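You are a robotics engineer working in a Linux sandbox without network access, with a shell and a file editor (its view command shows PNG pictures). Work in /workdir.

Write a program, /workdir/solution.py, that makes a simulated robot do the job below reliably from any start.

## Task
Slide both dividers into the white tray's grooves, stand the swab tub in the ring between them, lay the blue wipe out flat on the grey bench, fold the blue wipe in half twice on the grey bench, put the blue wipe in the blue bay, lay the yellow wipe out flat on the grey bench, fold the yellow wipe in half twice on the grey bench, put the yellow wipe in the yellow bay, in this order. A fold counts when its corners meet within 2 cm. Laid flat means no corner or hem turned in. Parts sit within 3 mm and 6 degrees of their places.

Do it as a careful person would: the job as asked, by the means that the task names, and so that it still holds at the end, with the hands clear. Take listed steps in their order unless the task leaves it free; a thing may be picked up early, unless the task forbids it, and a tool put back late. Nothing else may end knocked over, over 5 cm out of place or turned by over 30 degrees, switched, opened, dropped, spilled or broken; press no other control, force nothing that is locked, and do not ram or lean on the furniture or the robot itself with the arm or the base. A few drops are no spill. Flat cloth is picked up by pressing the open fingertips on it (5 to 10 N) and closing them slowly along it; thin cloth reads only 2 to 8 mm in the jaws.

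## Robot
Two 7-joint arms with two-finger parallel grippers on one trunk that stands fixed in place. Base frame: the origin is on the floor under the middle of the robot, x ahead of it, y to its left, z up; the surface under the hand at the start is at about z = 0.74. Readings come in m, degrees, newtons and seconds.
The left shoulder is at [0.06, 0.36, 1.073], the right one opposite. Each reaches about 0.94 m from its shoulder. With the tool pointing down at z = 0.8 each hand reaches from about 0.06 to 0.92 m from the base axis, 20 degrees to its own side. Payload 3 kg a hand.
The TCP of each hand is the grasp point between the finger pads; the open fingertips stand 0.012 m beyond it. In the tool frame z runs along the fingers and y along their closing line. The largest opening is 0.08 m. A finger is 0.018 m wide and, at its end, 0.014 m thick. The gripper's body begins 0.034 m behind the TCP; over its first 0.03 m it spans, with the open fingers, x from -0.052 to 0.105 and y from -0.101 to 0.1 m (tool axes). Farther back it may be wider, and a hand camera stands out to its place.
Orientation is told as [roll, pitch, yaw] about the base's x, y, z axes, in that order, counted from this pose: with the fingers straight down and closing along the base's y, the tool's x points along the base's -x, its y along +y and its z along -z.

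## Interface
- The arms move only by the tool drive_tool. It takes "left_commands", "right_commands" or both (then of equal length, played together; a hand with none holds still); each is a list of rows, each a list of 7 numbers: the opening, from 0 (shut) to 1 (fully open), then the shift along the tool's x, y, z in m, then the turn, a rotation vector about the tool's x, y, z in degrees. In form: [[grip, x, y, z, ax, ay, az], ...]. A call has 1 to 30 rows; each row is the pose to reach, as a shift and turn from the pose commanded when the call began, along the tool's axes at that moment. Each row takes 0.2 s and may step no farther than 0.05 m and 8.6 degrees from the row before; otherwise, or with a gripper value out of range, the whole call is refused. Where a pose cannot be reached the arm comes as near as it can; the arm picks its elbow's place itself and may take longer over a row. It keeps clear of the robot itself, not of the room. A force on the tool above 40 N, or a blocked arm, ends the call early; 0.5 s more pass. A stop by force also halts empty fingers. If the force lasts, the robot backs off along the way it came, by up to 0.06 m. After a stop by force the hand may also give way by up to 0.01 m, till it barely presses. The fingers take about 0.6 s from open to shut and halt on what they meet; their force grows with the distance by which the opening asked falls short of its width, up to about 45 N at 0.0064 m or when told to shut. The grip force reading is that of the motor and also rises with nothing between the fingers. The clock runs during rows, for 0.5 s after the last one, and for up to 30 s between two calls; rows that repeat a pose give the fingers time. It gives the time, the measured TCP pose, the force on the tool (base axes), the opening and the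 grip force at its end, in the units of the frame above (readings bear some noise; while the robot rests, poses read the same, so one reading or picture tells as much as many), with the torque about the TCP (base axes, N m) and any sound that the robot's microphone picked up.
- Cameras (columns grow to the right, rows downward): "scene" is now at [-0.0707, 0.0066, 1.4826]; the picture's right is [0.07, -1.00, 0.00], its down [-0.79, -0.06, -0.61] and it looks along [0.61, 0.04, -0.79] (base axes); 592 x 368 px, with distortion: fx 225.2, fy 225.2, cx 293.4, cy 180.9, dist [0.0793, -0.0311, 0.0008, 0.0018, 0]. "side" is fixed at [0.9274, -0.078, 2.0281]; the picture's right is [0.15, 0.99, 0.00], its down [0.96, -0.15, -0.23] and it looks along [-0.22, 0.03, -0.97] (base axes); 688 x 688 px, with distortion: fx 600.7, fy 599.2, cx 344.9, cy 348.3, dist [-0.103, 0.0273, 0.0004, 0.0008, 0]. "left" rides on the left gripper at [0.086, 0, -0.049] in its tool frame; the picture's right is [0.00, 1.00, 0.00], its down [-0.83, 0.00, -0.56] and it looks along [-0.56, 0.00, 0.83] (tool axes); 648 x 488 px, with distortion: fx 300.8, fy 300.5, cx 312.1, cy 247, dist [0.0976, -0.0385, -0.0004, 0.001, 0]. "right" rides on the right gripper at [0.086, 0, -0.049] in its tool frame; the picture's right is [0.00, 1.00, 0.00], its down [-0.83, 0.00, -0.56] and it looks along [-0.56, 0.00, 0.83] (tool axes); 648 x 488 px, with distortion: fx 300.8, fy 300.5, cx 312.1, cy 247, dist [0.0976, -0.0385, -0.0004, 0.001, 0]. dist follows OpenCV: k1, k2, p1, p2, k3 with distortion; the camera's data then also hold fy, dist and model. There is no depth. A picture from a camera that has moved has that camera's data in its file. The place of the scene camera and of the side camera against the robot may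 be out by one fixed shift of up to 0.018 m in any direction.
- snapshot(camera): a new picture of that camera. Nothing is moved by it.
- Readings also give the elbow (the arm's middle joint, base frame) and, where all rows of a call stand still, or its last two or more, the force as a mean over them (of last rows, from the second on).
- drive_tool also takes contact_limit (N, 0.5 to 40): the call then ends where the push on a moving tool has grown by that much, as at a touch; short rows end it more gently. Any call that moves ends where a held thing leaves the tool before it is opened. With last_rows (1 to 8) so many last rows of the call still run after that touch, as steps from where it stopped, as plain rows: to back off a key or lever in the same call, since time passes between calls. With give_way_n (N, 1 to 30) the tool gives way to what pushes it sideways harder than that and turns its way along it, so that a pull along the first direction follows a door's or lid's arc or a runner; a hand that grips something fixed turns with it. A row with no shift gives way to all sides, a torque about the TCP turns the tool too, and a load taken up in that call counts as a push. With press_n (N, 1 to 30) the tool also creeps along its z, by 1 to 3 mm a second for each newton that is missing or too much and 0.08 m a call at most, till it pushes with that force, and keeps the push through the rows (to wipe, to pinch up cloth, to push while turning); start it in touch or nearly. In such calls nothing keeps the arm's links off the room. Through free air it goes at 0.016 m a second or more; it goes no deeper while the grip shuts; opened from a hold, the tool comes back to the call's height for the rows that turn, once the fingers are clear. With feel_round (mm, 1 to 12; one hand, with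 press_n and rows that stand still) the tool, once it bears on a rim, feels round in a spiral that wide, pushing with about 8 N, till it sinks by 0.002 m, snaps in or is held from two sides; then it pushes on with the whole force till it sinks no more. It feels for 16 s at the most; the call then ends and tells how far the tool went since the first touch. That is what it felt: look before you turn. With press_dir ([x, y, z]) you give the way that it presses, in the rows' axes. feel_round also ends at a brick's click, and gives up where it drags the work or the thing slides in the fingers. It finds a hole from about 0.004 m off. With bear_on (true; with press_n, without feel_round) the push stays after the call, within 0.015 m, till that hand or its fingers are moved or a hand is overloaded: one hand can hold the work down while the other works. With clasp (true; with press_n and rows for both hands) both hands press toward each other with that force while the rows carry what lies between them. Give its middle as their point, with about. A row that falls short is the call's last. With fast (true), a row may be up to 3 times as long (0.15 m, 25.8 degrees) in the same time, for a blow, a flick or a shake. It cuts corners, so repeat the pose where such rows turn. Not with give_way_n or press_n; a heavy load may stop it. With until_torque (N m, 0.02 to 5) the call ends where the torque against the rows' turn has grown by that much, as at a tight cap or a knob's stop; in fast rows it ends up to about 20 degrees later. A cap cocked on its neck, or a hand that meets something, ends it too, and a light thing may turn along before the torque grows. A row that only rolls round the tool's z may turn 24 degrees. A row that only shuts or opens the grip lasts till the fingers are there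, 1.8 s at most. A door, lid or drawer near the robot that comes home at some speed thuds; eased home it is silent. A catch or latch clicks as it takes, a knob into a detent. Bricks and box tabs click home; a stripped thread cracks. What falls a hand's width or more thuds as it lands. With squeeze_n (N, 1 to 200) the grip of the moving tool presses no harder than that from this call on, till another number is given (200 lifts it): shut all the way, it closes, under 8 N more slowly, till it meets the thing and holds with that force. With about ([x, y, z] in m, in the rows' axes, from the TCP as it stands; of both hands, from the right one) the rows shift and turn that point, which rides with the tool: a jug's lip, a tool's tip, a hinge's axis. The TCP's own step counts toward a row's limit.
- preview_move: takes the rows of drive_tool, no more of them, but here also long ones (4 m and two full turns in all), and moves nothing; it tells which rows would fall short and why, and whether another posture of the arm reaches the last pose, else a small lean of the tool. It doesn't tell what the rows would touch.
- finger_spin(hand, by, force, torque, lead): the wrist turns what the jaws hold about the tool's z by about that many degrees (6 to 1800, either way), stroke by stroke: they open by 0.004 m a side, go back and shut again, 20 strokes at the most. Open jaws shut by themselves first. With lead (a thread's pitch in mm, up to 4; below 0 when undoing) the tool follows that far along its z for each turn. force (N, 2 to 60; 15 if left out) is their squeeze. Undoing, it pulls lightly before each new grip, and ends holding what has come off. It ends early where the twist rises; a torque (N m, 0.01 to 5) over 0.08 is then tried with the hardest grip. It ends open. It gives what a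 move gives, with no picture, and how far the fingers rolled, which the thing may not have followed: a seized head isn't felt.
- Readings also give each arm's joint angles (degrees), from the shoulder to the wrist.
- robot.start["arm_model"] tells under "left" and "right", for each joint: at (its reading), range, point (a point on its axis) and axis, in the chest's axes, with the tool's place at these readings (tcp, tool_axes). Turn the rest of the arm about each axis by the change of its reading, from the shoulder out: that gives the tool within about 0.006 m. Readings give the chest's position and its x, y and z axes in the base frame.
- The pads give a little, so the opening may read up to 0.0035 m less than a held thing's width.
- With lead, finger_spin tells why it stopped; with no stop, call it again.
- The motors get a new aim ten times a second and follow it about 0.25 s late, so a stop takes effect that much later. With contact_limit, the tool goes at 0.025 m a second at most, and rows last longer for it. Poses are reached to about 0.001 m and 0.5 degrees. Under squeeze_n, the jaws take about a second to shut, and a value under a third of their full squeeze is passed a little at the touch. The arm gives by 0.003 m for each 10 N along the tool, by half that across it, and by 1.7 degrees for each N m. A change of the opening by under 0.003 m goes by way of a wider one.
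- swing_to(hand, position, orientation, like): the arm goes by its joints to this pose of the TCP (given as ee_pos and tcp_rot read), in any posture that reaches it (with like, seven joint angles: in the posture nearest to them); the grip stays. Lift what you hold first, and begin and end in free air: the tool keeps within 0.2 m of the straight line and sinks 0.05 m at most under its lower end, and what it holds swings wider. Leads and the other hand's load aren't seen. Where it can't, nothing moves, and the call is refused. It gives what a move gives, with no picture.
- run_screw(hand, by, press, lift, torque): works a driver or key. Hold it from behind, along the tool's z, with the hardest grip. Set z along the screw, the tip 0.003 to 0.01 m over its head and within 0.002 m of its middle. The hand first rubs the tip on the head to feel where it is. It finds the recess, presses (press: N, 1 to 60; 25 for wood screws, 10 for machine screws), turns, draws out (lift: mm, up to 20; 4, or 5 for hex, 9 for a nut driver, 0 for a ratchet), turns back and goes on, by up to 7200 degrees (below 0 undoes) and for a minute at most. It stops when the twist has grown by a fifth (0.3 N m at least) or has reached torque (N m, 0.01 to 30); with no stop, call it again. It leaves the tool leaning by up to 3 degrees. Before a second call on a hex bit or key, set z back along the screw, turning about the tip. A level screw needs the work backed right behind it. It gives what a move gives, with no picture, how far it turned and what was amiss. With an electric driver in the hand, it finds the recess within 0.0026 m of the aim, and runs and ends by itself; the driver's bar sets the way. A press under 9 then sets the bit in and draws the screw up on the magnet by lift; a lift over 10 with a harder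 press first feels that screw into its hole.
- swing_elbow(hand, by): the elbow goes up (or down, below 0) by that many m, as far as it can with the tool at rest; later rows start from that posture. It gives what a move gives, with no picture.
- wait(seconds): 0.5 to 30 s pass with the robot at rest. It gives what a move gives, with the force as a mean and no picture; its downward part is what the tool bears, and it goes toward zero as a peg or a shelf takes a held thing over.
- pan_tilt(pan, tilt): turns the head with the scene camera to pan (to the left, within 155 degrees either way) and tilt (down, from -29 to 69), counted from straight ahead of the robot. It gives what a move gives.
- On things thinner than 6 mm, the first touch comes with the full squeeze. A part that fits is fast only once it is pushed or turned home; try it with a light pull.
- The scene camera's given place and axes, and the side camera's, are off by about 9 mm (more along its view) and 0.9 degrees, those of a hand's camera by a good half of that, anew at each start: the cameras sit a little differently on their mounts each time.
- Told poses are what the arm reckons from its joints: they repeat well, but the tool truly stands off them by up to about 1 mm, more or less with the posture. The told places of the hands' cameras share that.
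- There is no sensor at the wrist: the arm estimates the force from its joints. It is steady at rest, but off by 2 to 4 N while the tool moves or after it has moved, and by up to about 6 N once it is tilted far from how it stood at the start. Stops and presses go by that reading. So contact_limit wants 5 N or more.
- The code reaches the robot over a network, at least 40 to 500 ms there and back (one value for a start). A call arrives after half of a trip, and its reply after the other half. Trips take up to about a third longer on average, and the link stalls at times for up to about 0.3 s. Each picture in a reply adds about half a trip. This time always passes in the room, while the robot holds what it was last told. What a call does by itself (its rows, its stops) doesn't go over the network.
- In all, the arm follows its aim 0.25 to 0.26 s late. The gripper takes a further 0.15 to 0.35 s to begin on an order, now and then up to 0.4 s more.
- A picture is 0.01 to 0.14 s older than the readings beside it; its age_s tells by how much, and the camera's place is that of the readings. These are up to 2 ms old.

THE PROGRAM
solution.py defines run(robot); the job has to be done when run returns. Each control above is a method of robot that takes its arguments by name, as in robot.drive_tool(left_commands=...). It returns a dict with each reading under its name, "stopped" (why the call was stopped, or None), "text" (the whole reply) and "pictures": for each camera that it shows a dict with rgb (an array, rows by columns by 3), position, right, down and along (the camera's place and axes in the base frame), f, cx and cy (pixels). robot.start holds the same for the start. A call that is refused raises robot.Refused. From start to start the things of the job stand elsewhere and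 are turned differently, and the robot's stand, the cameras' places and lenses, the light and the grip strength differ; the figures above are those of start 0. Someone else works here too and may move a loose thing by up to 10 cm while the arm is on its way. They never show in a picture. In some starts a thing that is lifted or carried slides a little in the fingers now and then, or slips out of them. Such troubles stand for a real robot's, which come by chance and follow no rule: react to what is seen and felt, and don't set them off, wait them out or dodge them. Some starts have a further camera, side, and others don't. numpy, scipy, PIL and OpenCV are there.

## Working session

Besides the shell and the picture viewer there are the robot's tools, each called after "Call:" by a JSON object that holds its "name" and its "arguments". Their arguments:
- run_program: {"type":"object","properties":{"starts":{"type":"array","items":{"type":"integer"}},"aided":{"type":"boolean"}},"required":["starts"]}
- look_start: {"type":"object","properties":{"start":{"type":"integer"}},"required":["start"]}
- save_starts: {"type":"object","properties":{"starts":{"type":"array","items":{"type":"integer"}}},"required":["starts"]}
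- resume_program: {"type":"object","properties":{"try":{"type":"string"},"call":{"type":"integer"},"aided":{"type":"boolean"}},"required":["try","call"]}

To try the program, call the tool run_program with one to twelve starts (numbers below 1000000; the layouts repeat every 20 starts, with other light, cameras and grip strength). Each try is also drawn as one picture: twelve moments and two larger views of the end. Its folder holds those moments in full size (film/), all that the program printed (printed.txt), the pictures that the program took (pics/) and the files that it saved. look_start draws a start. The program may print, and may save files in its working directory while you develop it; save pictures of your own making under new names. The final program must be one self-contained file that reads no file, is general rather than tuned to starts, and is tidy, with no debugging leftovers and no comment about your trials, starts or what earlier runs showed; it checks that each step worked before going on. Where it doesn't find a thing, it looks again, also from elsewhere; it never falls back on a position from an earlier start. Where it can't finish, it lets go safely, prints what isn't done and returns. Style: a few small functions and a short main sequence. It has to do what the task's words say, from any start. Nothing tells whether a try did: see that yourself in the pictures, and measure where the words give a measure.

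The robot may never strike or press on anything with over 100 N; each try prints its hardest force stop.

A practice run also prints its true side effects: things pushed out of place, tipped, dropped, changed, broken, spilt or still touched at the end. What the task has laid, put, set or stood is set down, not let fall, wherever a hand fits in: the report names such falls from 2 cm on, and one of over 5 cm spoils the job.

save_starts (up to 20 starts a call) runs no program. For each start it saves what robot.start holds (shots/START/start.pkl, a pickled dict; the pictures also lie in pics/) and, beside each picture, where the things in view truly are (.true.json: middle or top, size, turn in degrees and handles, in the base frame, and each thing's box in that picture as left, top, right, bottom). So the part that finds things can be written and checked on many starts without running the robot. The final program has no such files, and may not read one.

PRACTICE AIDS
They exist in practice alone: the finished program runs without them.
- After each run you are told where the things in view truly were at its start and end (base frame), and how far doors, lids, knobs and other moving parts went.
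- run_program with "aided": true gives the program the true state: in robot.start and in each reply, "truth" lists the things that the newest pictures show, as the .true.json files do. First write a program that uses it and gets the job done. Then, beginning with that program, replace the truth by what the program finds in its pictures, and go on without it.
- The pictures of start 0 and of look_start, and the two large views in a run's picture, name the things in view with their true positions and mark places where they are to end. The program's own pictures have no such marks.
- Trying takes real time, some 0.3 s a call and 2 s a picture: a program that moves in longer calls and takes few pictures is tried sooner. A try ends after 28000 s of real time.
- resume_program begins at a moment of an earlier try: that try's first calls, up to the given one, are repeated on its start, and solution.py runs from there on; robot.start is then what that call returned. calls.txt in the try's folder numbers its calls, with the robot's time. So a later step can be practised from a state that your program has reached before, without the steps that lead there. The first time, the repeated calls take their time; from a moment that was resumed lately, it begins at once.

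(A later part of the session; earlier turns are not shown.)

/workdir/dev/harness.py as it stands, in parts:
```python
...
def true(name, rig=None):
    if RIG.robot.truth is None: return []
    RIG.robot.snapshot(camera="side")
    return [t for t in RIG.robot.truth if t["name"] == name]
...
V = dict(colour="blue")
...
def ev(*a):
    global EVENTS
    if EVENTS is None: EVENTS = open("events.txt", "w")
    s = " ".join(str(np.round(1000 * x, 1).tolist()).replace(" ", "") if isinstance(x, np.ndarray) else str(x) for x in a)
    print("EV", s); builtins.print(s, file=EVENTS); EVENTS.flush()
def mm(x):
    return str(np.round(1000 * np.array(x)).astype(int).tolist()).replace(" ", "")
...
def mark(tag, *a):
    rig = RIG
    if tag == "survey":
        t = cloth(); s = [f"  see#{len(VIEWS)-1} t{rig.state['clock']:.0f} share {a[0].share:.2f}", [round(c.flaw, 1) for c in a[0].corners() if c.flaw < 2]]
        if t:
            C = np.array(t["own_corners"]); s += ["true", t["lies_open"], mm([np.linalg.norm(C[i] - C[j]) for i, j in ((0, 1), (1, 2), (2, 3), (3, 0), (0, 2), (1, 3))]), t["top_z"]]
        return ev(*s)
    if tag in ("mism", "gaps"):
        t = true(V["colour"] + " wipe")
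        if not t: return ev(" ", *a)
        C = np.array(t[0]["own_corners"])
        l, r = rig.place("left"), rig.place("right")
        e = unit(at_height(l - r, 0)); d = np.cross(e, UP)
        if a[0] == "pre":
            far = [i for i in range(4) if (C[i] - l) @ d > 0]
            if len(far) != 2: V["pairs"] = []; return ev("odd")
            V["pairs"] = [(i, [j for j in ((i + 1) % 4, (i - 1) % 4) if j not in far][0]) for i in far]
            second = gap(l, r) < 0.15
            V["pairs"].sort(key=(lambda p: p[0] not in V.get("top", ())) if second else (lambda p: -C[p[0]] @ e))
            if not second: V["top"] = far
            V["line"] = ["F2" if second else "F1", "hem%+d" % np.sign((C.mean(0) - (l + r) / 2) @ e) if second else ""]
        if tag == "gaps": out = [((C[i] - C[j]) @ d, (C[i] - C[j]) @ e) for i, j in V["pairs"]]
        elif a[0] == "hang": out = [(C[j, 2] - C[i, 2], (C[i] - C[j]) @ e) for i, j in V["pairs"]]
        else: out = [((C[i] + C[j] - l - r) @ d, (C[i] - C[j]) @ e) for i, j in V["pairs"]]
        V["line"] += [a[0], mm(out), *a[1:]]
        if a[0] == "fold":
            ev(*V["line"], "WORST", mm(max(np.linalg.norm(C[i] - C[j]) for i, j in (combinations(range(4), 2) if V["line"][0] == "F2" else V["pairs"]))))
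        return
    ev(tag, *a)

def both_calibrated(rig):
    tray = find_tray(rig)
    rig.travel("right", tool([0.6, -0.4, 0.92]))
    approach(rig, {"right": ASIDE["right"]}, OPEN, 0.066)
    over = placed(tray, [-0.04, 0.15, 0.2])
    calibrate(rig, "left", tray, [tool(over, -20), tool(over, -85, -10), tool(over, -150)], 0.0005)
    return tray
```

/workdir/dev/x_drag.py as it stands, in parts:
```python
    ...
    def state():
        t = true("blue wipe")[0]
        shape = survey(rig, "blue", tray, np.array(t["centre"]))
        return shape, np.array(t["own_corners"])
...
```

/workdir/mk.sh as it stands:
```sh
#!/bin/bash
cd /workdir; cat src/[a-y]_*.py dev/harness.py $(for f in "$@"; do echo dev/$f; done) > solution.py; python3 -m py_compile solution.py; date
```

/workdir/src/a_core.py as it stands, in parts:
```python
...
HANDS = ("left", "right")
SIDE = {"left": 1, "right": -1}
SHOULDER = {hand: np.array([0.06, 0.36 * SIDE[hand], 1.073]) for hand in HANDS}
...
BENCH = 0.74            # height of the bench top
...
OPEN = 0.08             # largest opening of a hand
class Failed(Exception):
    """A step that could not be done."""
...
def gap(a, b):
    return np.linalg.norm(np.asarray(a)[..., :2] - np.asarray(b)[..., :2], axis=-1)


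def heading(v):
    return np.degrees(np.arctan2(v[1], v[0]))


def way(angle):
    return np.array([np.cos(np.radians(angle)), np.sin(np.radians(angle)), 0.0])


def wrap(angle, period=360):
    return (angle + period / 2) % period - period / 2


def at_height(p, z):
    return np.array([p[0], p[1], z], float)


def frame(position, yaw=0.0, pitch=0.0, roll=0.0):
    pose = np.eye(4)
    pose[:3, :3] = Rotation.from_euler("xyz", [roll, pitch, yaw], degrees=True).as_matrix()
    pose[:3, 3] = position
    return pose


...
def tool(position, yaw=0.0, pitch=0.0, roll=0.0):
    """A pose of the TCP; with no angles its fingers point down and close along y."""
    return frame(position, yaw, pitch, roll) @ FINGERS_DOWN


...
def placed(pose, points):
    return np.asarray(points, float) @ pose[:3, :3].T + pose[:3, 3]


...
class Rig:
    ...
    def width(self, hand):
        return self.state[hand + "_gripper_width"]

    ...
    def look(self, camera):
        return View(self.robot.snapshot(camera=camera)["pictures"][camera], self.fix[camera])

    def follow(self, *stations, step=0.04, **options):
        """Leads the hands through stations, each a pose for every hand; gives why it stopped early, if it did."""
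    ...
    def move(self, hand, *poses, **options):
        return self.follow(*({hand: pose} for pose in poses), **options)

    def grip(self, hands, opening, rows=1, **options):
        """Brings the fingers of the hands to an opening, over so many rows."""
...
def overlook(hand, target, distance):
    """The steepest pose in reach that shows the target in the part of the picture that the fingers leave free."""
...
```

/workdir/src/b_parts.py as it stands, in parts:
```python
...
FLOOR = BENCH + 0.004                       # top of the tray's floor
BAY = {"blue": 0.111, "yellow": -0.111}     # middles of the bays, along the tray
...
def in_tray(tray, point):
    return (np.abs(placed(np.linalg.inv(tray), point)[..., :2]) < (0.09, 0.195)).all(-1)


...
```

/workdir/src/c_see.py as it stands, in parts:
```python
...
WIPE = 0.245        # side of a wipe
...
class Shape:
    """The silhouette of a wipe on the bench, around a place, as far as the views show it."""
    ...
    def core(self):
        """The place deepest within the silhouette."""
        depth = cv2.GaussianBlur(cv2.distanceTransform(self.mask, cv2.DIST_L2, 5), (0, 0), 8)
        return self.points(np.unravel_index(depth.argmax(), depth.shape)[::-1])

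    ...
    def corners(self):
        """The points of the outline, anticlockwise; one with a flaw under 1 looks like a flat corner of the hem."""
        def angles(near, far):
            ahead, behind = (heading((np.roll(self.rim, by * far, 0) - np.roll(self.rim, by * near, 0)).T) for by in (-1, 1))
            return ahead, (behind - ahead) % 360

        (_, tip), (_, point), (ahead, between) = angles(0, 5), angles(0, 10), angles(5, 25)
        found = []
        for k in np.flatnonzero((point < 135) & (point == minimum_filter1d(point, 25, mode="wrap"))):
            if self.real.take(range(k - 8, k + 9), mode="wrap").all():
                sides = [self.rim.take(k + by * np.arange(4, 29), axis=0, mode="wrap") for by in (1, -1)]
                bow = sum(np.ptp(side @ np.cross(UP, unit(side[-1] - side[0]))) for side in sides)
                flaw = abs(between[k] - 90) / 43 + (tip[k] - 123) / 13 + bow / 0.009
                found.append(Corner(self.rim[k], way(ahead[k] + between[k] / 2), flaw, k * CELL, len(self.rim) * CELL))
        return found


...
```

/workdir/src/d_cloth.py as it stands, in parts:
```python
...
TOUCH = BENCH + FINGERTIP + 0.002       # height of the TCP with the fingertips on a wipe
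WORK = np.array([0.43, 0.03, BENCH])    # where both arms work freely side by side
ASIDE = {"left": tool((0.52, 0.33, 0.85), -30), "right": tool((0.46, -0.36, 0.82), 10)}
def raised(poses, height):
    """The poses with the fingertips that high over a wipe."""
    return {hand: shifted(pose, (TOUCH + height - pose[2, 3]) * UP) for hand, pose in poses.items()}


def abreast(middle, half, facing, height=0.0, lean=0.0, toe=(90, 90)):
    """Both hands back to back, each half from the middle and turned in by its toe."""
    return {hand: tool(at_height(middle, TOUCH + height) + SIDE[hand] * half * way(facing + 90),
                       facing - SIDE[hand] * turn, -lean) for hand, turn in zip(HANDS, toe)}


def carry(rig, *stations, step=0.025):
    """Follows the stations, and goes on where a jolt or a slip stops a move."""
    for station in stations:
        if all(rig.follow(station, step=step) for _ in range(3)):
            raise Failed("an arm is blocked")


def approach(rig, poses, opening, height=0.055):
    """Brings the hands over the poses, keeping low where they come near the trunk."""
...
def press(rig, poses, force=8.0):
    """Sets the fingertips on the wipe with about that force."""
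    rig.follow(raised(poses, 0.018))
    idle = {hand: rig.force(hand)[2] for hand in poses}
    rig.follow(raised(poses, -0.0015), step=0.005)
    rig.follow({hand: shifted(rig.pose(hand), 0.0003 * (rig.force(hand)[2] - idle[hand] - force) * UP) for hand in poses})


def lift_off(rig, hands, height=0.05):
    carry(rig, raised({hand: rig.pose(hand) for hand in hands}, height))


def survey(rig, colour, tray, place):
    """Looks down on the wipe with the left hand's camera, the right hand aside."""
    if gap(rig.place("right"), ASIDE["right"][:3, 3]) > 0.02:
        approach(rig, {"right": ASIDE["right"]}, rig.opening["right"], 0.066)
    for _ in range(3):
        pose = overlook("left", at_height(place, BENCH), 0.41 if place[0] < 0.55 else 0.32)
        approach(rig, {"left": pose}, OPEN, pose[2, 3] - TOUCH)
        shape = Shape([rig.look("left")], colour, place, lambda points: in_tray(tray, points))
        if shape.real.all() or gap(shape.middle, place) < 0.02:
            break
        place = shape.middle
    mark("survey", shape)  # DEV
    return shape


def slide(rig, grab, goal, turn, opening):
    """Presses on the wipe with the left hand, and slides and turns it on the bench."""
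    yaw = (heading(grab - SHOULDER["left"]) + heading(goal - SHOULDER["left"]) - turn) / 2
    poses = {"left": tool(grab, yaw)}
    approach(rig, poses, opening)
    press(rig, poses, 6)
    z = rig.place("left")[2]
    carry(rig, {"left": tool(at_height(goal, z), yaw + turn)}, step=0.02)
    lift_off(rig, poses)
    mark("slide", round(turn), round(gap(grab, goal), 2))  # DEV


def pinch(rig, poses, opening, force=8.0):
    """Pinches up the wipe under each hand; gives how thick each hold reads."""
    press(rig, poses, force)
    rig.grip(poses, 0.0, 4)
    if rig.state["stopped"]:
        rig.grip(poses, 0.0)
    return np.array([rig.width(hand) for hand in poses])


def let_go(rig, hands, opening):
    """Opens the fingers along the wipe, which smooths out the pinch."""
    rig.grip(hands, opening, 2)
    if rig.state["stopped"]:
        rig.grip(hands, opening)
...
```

View /workdir/v/a.png

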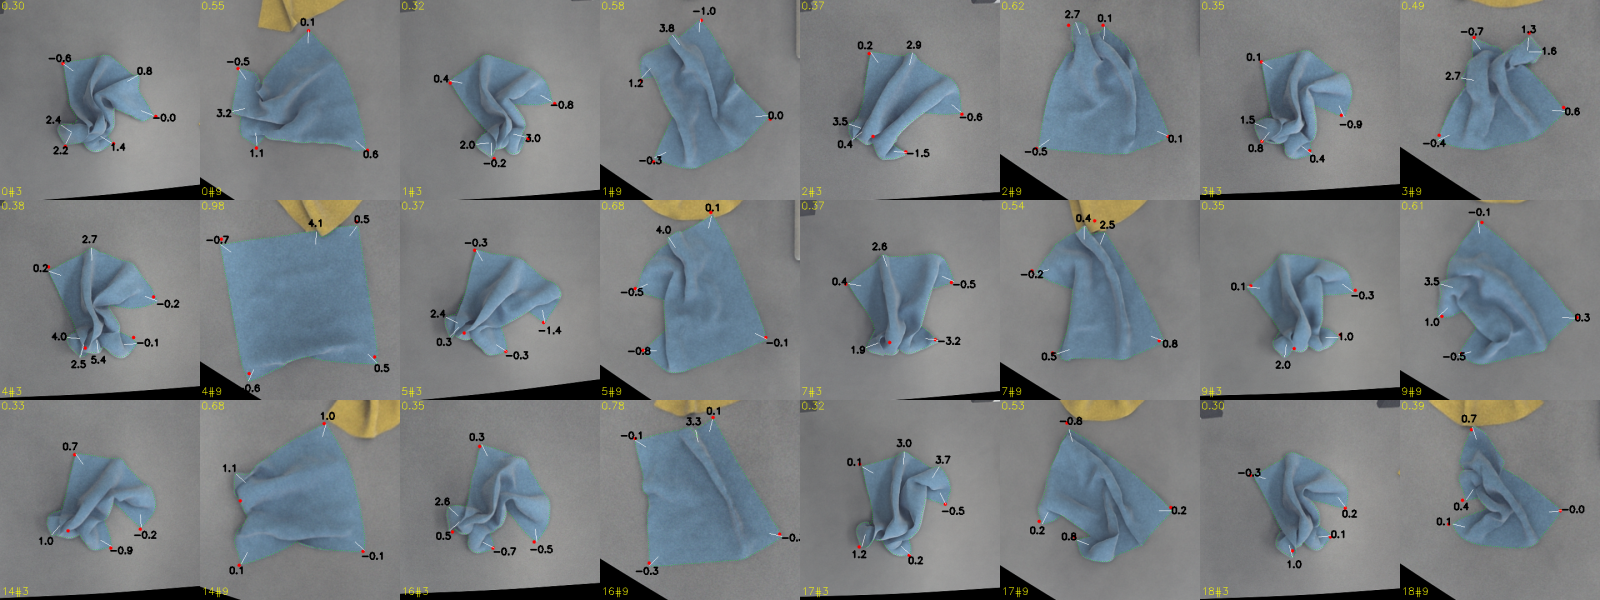

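```bash
cd /workdir && python3 - <<'E'
s=open('src/c_see.py').read()
s=s.replace('abs(between[k] - 90) / 43 + (tip[k] - 123) / 13 + bow / 0.009','abs(between[k] - 90) / 50 + max(tip[k] - 119, 0) / 20 + bow / 0.012')
open('src/c_see.py','w').write(s)
s=open('src/d_cloth.py').read()
s=s.replace('WORK = np.array([0.43, 0.03, BENCH])','WORK = np.array([0.40, 0.01, BENCH])')
a=s.index('def survey(')
s=s[:a]+'''def survey(rig, colour, tray, place):
    """Looks down on the wipe with the left hand's camera, the right hand aside."""
    if gap(rig.place("right"), ASIDE["right"][:3, 3]) > 0.02:
        approach(rig, {"right": ASIDE["right"]}, rig.opening["right"], 0.066)
    elsewhere = [(0.62, 0.25), (0.45, 0.05), (0.72, 0.05), (0.5, 0.4)]
    for attempt in range(7):
        pose = overlook("left", at_height(place, BENCH), 0.41 if place[0] < 0.55 else 0.32)
        approach(rig, {"left": pose}, OPEN, pose[2, 3] - TOUCH)
        try:
            shape = Shape([rig.look("left")], colour, at_height(place, BENCH), lambda points: in_tray(tray, points))
        except Failed:
            if not elsewhere:
                raise
            place = elsewhere.pop(0)
            continue
        if shape.real.all() or gap(shape.middle, place) < 0.02:
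            break
        place = shape.middle
    mark("survey", shape)  # DEV
    return shape


def drag(rig, grab, yaw, opening, *path):
    """Presses the left fingertips on the wipe and slides it along a path of places, each with a turn."""
    poses = {"left": tool(grab, yaw)}
    approach(rig, poses, opening, 0.07)
    press(rig, poses, 5)
    z = rig.place("left")[2]
    rig.move("left", *(tool(at_height(goal, z), yaw + turn) for goal, turn in path), step=0.02)
    lift_off(rig, poses, 0.07)


def slide(rig, grab, goal, turn):
    """Shifts and turns the wipe as a whole."""
    yaw = (heading(grab - SHOULDER["left"]) + heading(goal - SHOULDER["left"]) - turn) / 2
    drag(rig, grab, yaw, OPEN, (goal, turn))
    mark("slide", round(turn), round(gap(grab, goal), 2))  # DEV


def pull(rig, corner, outward, *path):
    """Slides a corner along a path, so that it ends pointing outward."""
    grab, turn = corner.tip + 0.026 * corner.inward, wrap(outward - heading(-corner.inward))
    ahead = heading(grab + path[-1] - 2 * SHOULDER["left"]) - turn / 2
    drag(rig, grab, ahead + wrap(heading(corner.inward) - ahead, 180), 0.015,
         *((goal, turn * (k + 1) / len(path)) for k, goal in enumerate(path)))
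    mark("pull", round(corner.flaw, 1), round(outward), round(turn), round(gap(grab, path[-1]), 2))  # DEV


def on_work_place(point):
    """The nearest place for the left hand that keeps clear of the bench's edge, the trunk and the other things."""
    x, y = np.clip(point[:2], (0.265, -0.13), (0.53, 0.22))
    return np.array([x, min(y, 0.09 + 1.1 * (x - 0.265)), BENCH])


def pinch(rig, poses, force=8.0):
    """Pinches up the wipe under each hand; gives how thick each hold reads."""
    press(rig, poses, force)
    rig.grip(poses, 0.0, 4)
    if rig.state["stopped"]:
        rig.grip(poses, 0.0)
    return np.array([rig.width(hand) for hand in poses])


def let_go(rig, hands, opening):
    """Opens the fingers along the wipe, which smooths out the pinch."""
    rig.grip(hands, opening, 2)
    if rig.state["stopped"]:
        rig.grip(hands, opening)


def hem_to_take(corners, least):
    """The neighbouring corners, left and right, that are best to lift the wipe by."""
    hems = [(left, right) for left, right in zip(corners, corners[1:] + corners[:1])
            if least < gap(left.tip, right.tip) < 0.26 and (right.along - left.along) % left.round < 0.28]

    def cost(hem):
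        left, right = hem
        return left.flaw + right.flaw + abs(wrap(heading(left.tip - right.tip) - 80)) / 150 - 10 * gap(left.tip, right.tip)

    return min(hems, key=cost, default=None)


def spread(rig, left, right):
    """Lifts the wipe by two neighbouring corners and trails it out flat toward the robot."""
    facing = heading(left.tip - right.tip) - 90
    poses, toe = {}, []
    for hand, corner in zip(HANDS, (left, right)):
        across = facing - 90 * SIDE[hand]
        slack = np.interp(gap(left.tip, right.tip), (0.15, 0.24), (0, 45))
        yaw = across + np.clip(wrap(heading(corner.inward) - across), -slack, slack)
        poses[hand] = tool(corner.tip + 0.022 * corner.inward, yaw)
        toe.append(np.clip(45 + SIDE[hand] * wrap(heading(corner.inward) - yaw), 45, 75))
    if not approach(rig, poses, 0.04):
        mark("unreached")  # DEV
        return
    widths = pinch(rig, poses)
    half = 0
    if 0.001 < widths.min() and widths.max() < 0.0045:
        carry(rig, abreast(WORK + 0.17 * way(5), 0.085, 5, 0.256, toe=(70, 70)))
        rig.follow(abreast(WORK + 0.17 * way(5), 0.104, 5, 0.256, toe=toe), contact_limit=6)
        half = gap(rig.place("left"), rig.place("right")) / 2
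        toe = [abs(rig.state[hand + "_tcp_rot"][2] - 5) for hand in HANDS]
        path = ((0.09, 0.17), (0.03, 0.115), (-0.025, 0.06), (-0.06, 0.02), (-0.09, 0.003), (-0.107, 0.003), (-0.107, -0.0015))
        carry(rig, *(abreast(WORK + along * way(5), half, 5, height, toe=toe) for along, height in path))
        let_go(rig, HANDS, 0.04)
        rig.follow(abreast(WORK - 0.127 * way(5), half + 0.02, 5, 0.001, toe=toe), step=0.005)
    else:
        let_go(rig, HANDS, 0.05)
    lift_off(rig, HANDS, 0.04)
    mark("spread", widths, round(half, 3), round(left.flaw, 1), round(right.flaw, 1), round(facing), np.round(toe).tolist())  # DEV


def sides_of(quad):
    return gap(quad, np.roll(quad, -1, 0))


def lies_flat(shape):
    quad = shape.quad()
    strays = [abs(cv2.pointPolygonTest(np.float32(quad[:, :2]), tuple(point[:2]), True)) for point in shape.rim[::3]]
    blunt = gap(quad[:, None], shape.rim).min(1)
    if shape.share > 0.85: mark("    flat?", round(shape.share, 3), mm(sides_of(quad)), mm(gap(quad[:2], quad[2:])), mm(max(strays)), mm(blunt))  # DEV
    return shape.share > 0.93 and sides_of(quad).min() > WIPE - 0.012 and max(strays) < 0.008 and blunt.max() < 0.008


def lay_flat(rig, colour, tray, place):
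    """Brings the wipe to the work place and spreads it; gives its shape there."""
    pulled, turns, spreads = [], 0, 0
    for _ in range(V["steps"]):
        shape = survey(rig, colour, tray, place)
        if lies_flat(shape):
            return shape
        place, found = WORK, shape.corners()
        corners = [corner for corner in found if corner.flaw < 1] or found
        slack = [corner for corner in corners if all(gap(corner.tip, done) > 0.06 for done in pulled)]
        hem = hem_to_take(corners, 0.205 if slack else 0.15)
        if gap(shape.middle, WORK) > 0.15:
            corner = min(corners, key=lambda corner: corner.flaw + 10 * corner.tip[1] + 4 * corner.tip[0])
            pull(rig, corner, -135, np.array([0.46, max(corner.tip[1], 0.03), BENCH]), WORK + 0.14 * way(-140))
        elif hem and turns < 3:
            middle, facing = (hem[0].tip + hem[1].tip) / 2, wrap(heading(hem[0].tip - hem[1].tip) - 90)
            if -50 < facing < 20 and all(gap(corner.tip, on_work_place(corner.tip)) < 0.025 for corner in hem):
                spread(rig, *hem)
                turns = 0
            else:
                slide(rig, shape.core(), placed(frame(WORK - [0.09, 0, 0], -facing), shape.core() - middle), -facing - 5)
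                turns += 1
            pulled = []
        else:
            corner = min(slack or found, key=lambda corner: corner.flaw + 10 * gap(corner.tip, shape.middle))
            outward = heading(corner.tip - shape.middle)
            pulled.append(on_work_place(corner.tip + 0.035 * way(outward)))
            pull(rig, corner, outward, pulled[-1])
            turns = 0
    raise Failed(f"the {colour} wipe could not be laid flat")


def midline(quad, second):
    """The ends, left and right, of the line to fold along."""
    middles = (quad + np.roll(quad, -1, 0)) / 2
    lines = [sorted(middles[k::2], key=lambda point: -point[1]) for k in (0, 1)]
    return min(lines, key=lambda line: gap(*line) if second else abs(line[0][0] - line[1][0]))


def fold(rig, colour, tray, shape, second):
    """Lifts the wipe by its midline so that the halves hang together, and lays them down."""
    for _ in range(4):
        left, right = midline(shape.quad(), second)
        middle, facing = (left + right) / 2, heading(left - right) - 90
        if -8 < facing < 15 and gap(middle, WORK) < 0.04:
            break
        slide(rig, middle, WORK, 4 - facing if abs(facing) < 60 else wrap(4 - facing - V["spin"], 180) + V["spin"])
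        shape = survey(rig, colour, tray, WORK)
    opening, inset, lean, lead = (V["op"], 0.017, 9, V["lead2"]) if second else (0.04, 0.022, 0, 0.0)
    half = max(gap(left, right) / 2 - inset, 0.046)
    middle = middle + lead * way(facing)
    poses = abreast(middle, half, facing, lean=lean)
    approach(rig, abreast(middle, half + 0.04, facing, lean=lean), opening)
    approach(rig, poses, opening)
    mark("mism", "pre")  # DEV
    widths = pinch(rig, poses, V["F"] if second else 7)
    mark("mism", "shut", widths)  # DEV
    carry(rig, raised(poses, 0.03), step=0.015)
    mark("mism", "up")  # DEV
    rig.look("left"), rig.look("right")  # DEV
    flap = WIPE / 2 - opening / 2
    carry(rig, raised(poses, flap), abreast(WORK + [0.1, 0, 0], half, 0, flap + 0.03, lean))
    mark("mism", "hang")  # DEV
    carry(rig, *(abreast(WORK + [x, 0, 0], half, 0, height, lean) for x, height in ((0.09, flap - 0.003), (0.01, 0.03), (-0.04, 0.006))), step=0.02)
    mark("gaps", "laid")  # DEV
    rig.look("left"), rig.look("right")  # DEV
    let_go(rig, HANDS, opening)
    lift_off(rig, HANDS)
    carry(rig, abreast(WORK, half + 0.05, 0, 0.06, lean))
    mark("gaps", "fold")  # DEV
    return survey(rig, colour, tray, WORK)


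def put_in_bay(rig, colour, tray, shape):
    """Pinches the folded wipe at its middle and sets it down in its bay."""
    quad = shape.quad()
    yaw = V["taco"] + wrap(heading(quad[0] + quad[1] - quad[2] - quad[3]), 90)
    poses = {"right": tool(quad.mean(0), yaw)}
    approach(rig, {"left": ASIDE["left"]}, OPEN, 0.1)
    approach(rig, poses, OPEN)
    widths = pinch(rig, poses)
    z = rig.place("right")[2] + FLOOR - BENCH
    goal = {"right": tool(at_height(placed(tray, [0, BAY[colour], 0]), z), heading(tray[:3, 0]) - 90 * np.sign(BAY[colour]))}
    carry(rig, raised(poses, 0.12), raised(goal, 0.14))
    carry(rig, goal, step=0.015)
    let_go(rig, poses, OPEN)
    lift_off(rig, poses, 0.12)
    mark("bay", widths)  # DEV
'''
s=s.replace('''    """Follows the stations, and goes on where a jolt or a slip stops a move."""
    for station in stations:
        if all(rig.follow(station, step=step) for _ in range(3)):
            raise Failed("an arm is blocked")''','''    """Follows the stations, and goes on where a jolt or a slip stops the move."""
    for _ in range(4):
        start = {hand: rig.pose(hand) for hand in stations[0]}
        if not rig.follow(*stations, step=step):
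            return
        hand = next(iter(start))
        places = np.array([station[hand][:3, 3] for station in (start, *stations)])
        off = np.linalg.norm(places - rig.place(hand), axis=1)
        stations = stations[np.argmin(off[:-1] + off[1:] - np.linalg.norm(np.diff(places, axis=0), axis=1)):]
    raise Failed("an arm is blocked")''')
open('src/d_cloth.py','w').write(s)
s=open('dev/harness.py').read()
s=s.replace('''    if tag in ("mism", "gaps"):''','''    if tag == "bay":
        t = true(V["colour"] + " wipe")
        if not t: return ev(tag, *a)
        C = np.array(t[0]["own_corners"])
        return ev("BAY", *a, t[0]["centre"], t[0]["top_z"], "WORST", mm(max(np.linalg.norm(C[i] - C[j]) for i, j in combinations(range(4), 2))))
    if tag in ("mism", "gaps"):''').replace("if c.flaw < 2]","if c.flaw < 1.4]")
s=s.replace("[round(c.flaw, 1) for c","[round(float(c.flaw), 1) for c")
open('dev/harness.py','w').write(s)
E
cat > dev/x_cyc.py <<'E'

def experiment(rig):
    rng = np.random.default_rng(int(np.asarray(rig.robot.start["pictures"]["scene"]["rgb"]).sum()))
    tray = both_calibrated(rig)
    for colour in BAY:
        if rig.state["clock"] > 420: break
        V.update(colour=colour, steps=11, op=rng.choice([0.06, 0.08]), F=rng.choice([8, 13]), lead2=0.004, spin=rng.choice([-90, 90]), taco=rng.choice([0, 90]))
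        ev("CYCLE", colour, {a: float(V[a]) for a in ("op", "F", "spin", "taco")})
        shape = lay_flat(rig, colour, tray, np.array(true(colour + " wipe")[0]["centre"]))
        shape = fold(rig, colour, tray, shape, False)
        shape = fold(rig, colour, tray, shape, True)
        put_in_bay(rig, colour, tray, shape)
        rig.look("right")
E
./mk.sh x_cyc.py; grep -l side shots/*/pics/*side.png.json shots/*/pics/*side.json 2>/dev/null | head -0; ls -d shots/*/pics/*side.png | cut -d/ -f2 | sort -n | paste -sd,
```

```text
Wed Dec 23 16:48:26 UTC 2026
0,1,2,3,4,5,6,7,8,9,10,11,12,13,14,15,16,17,18,19
```

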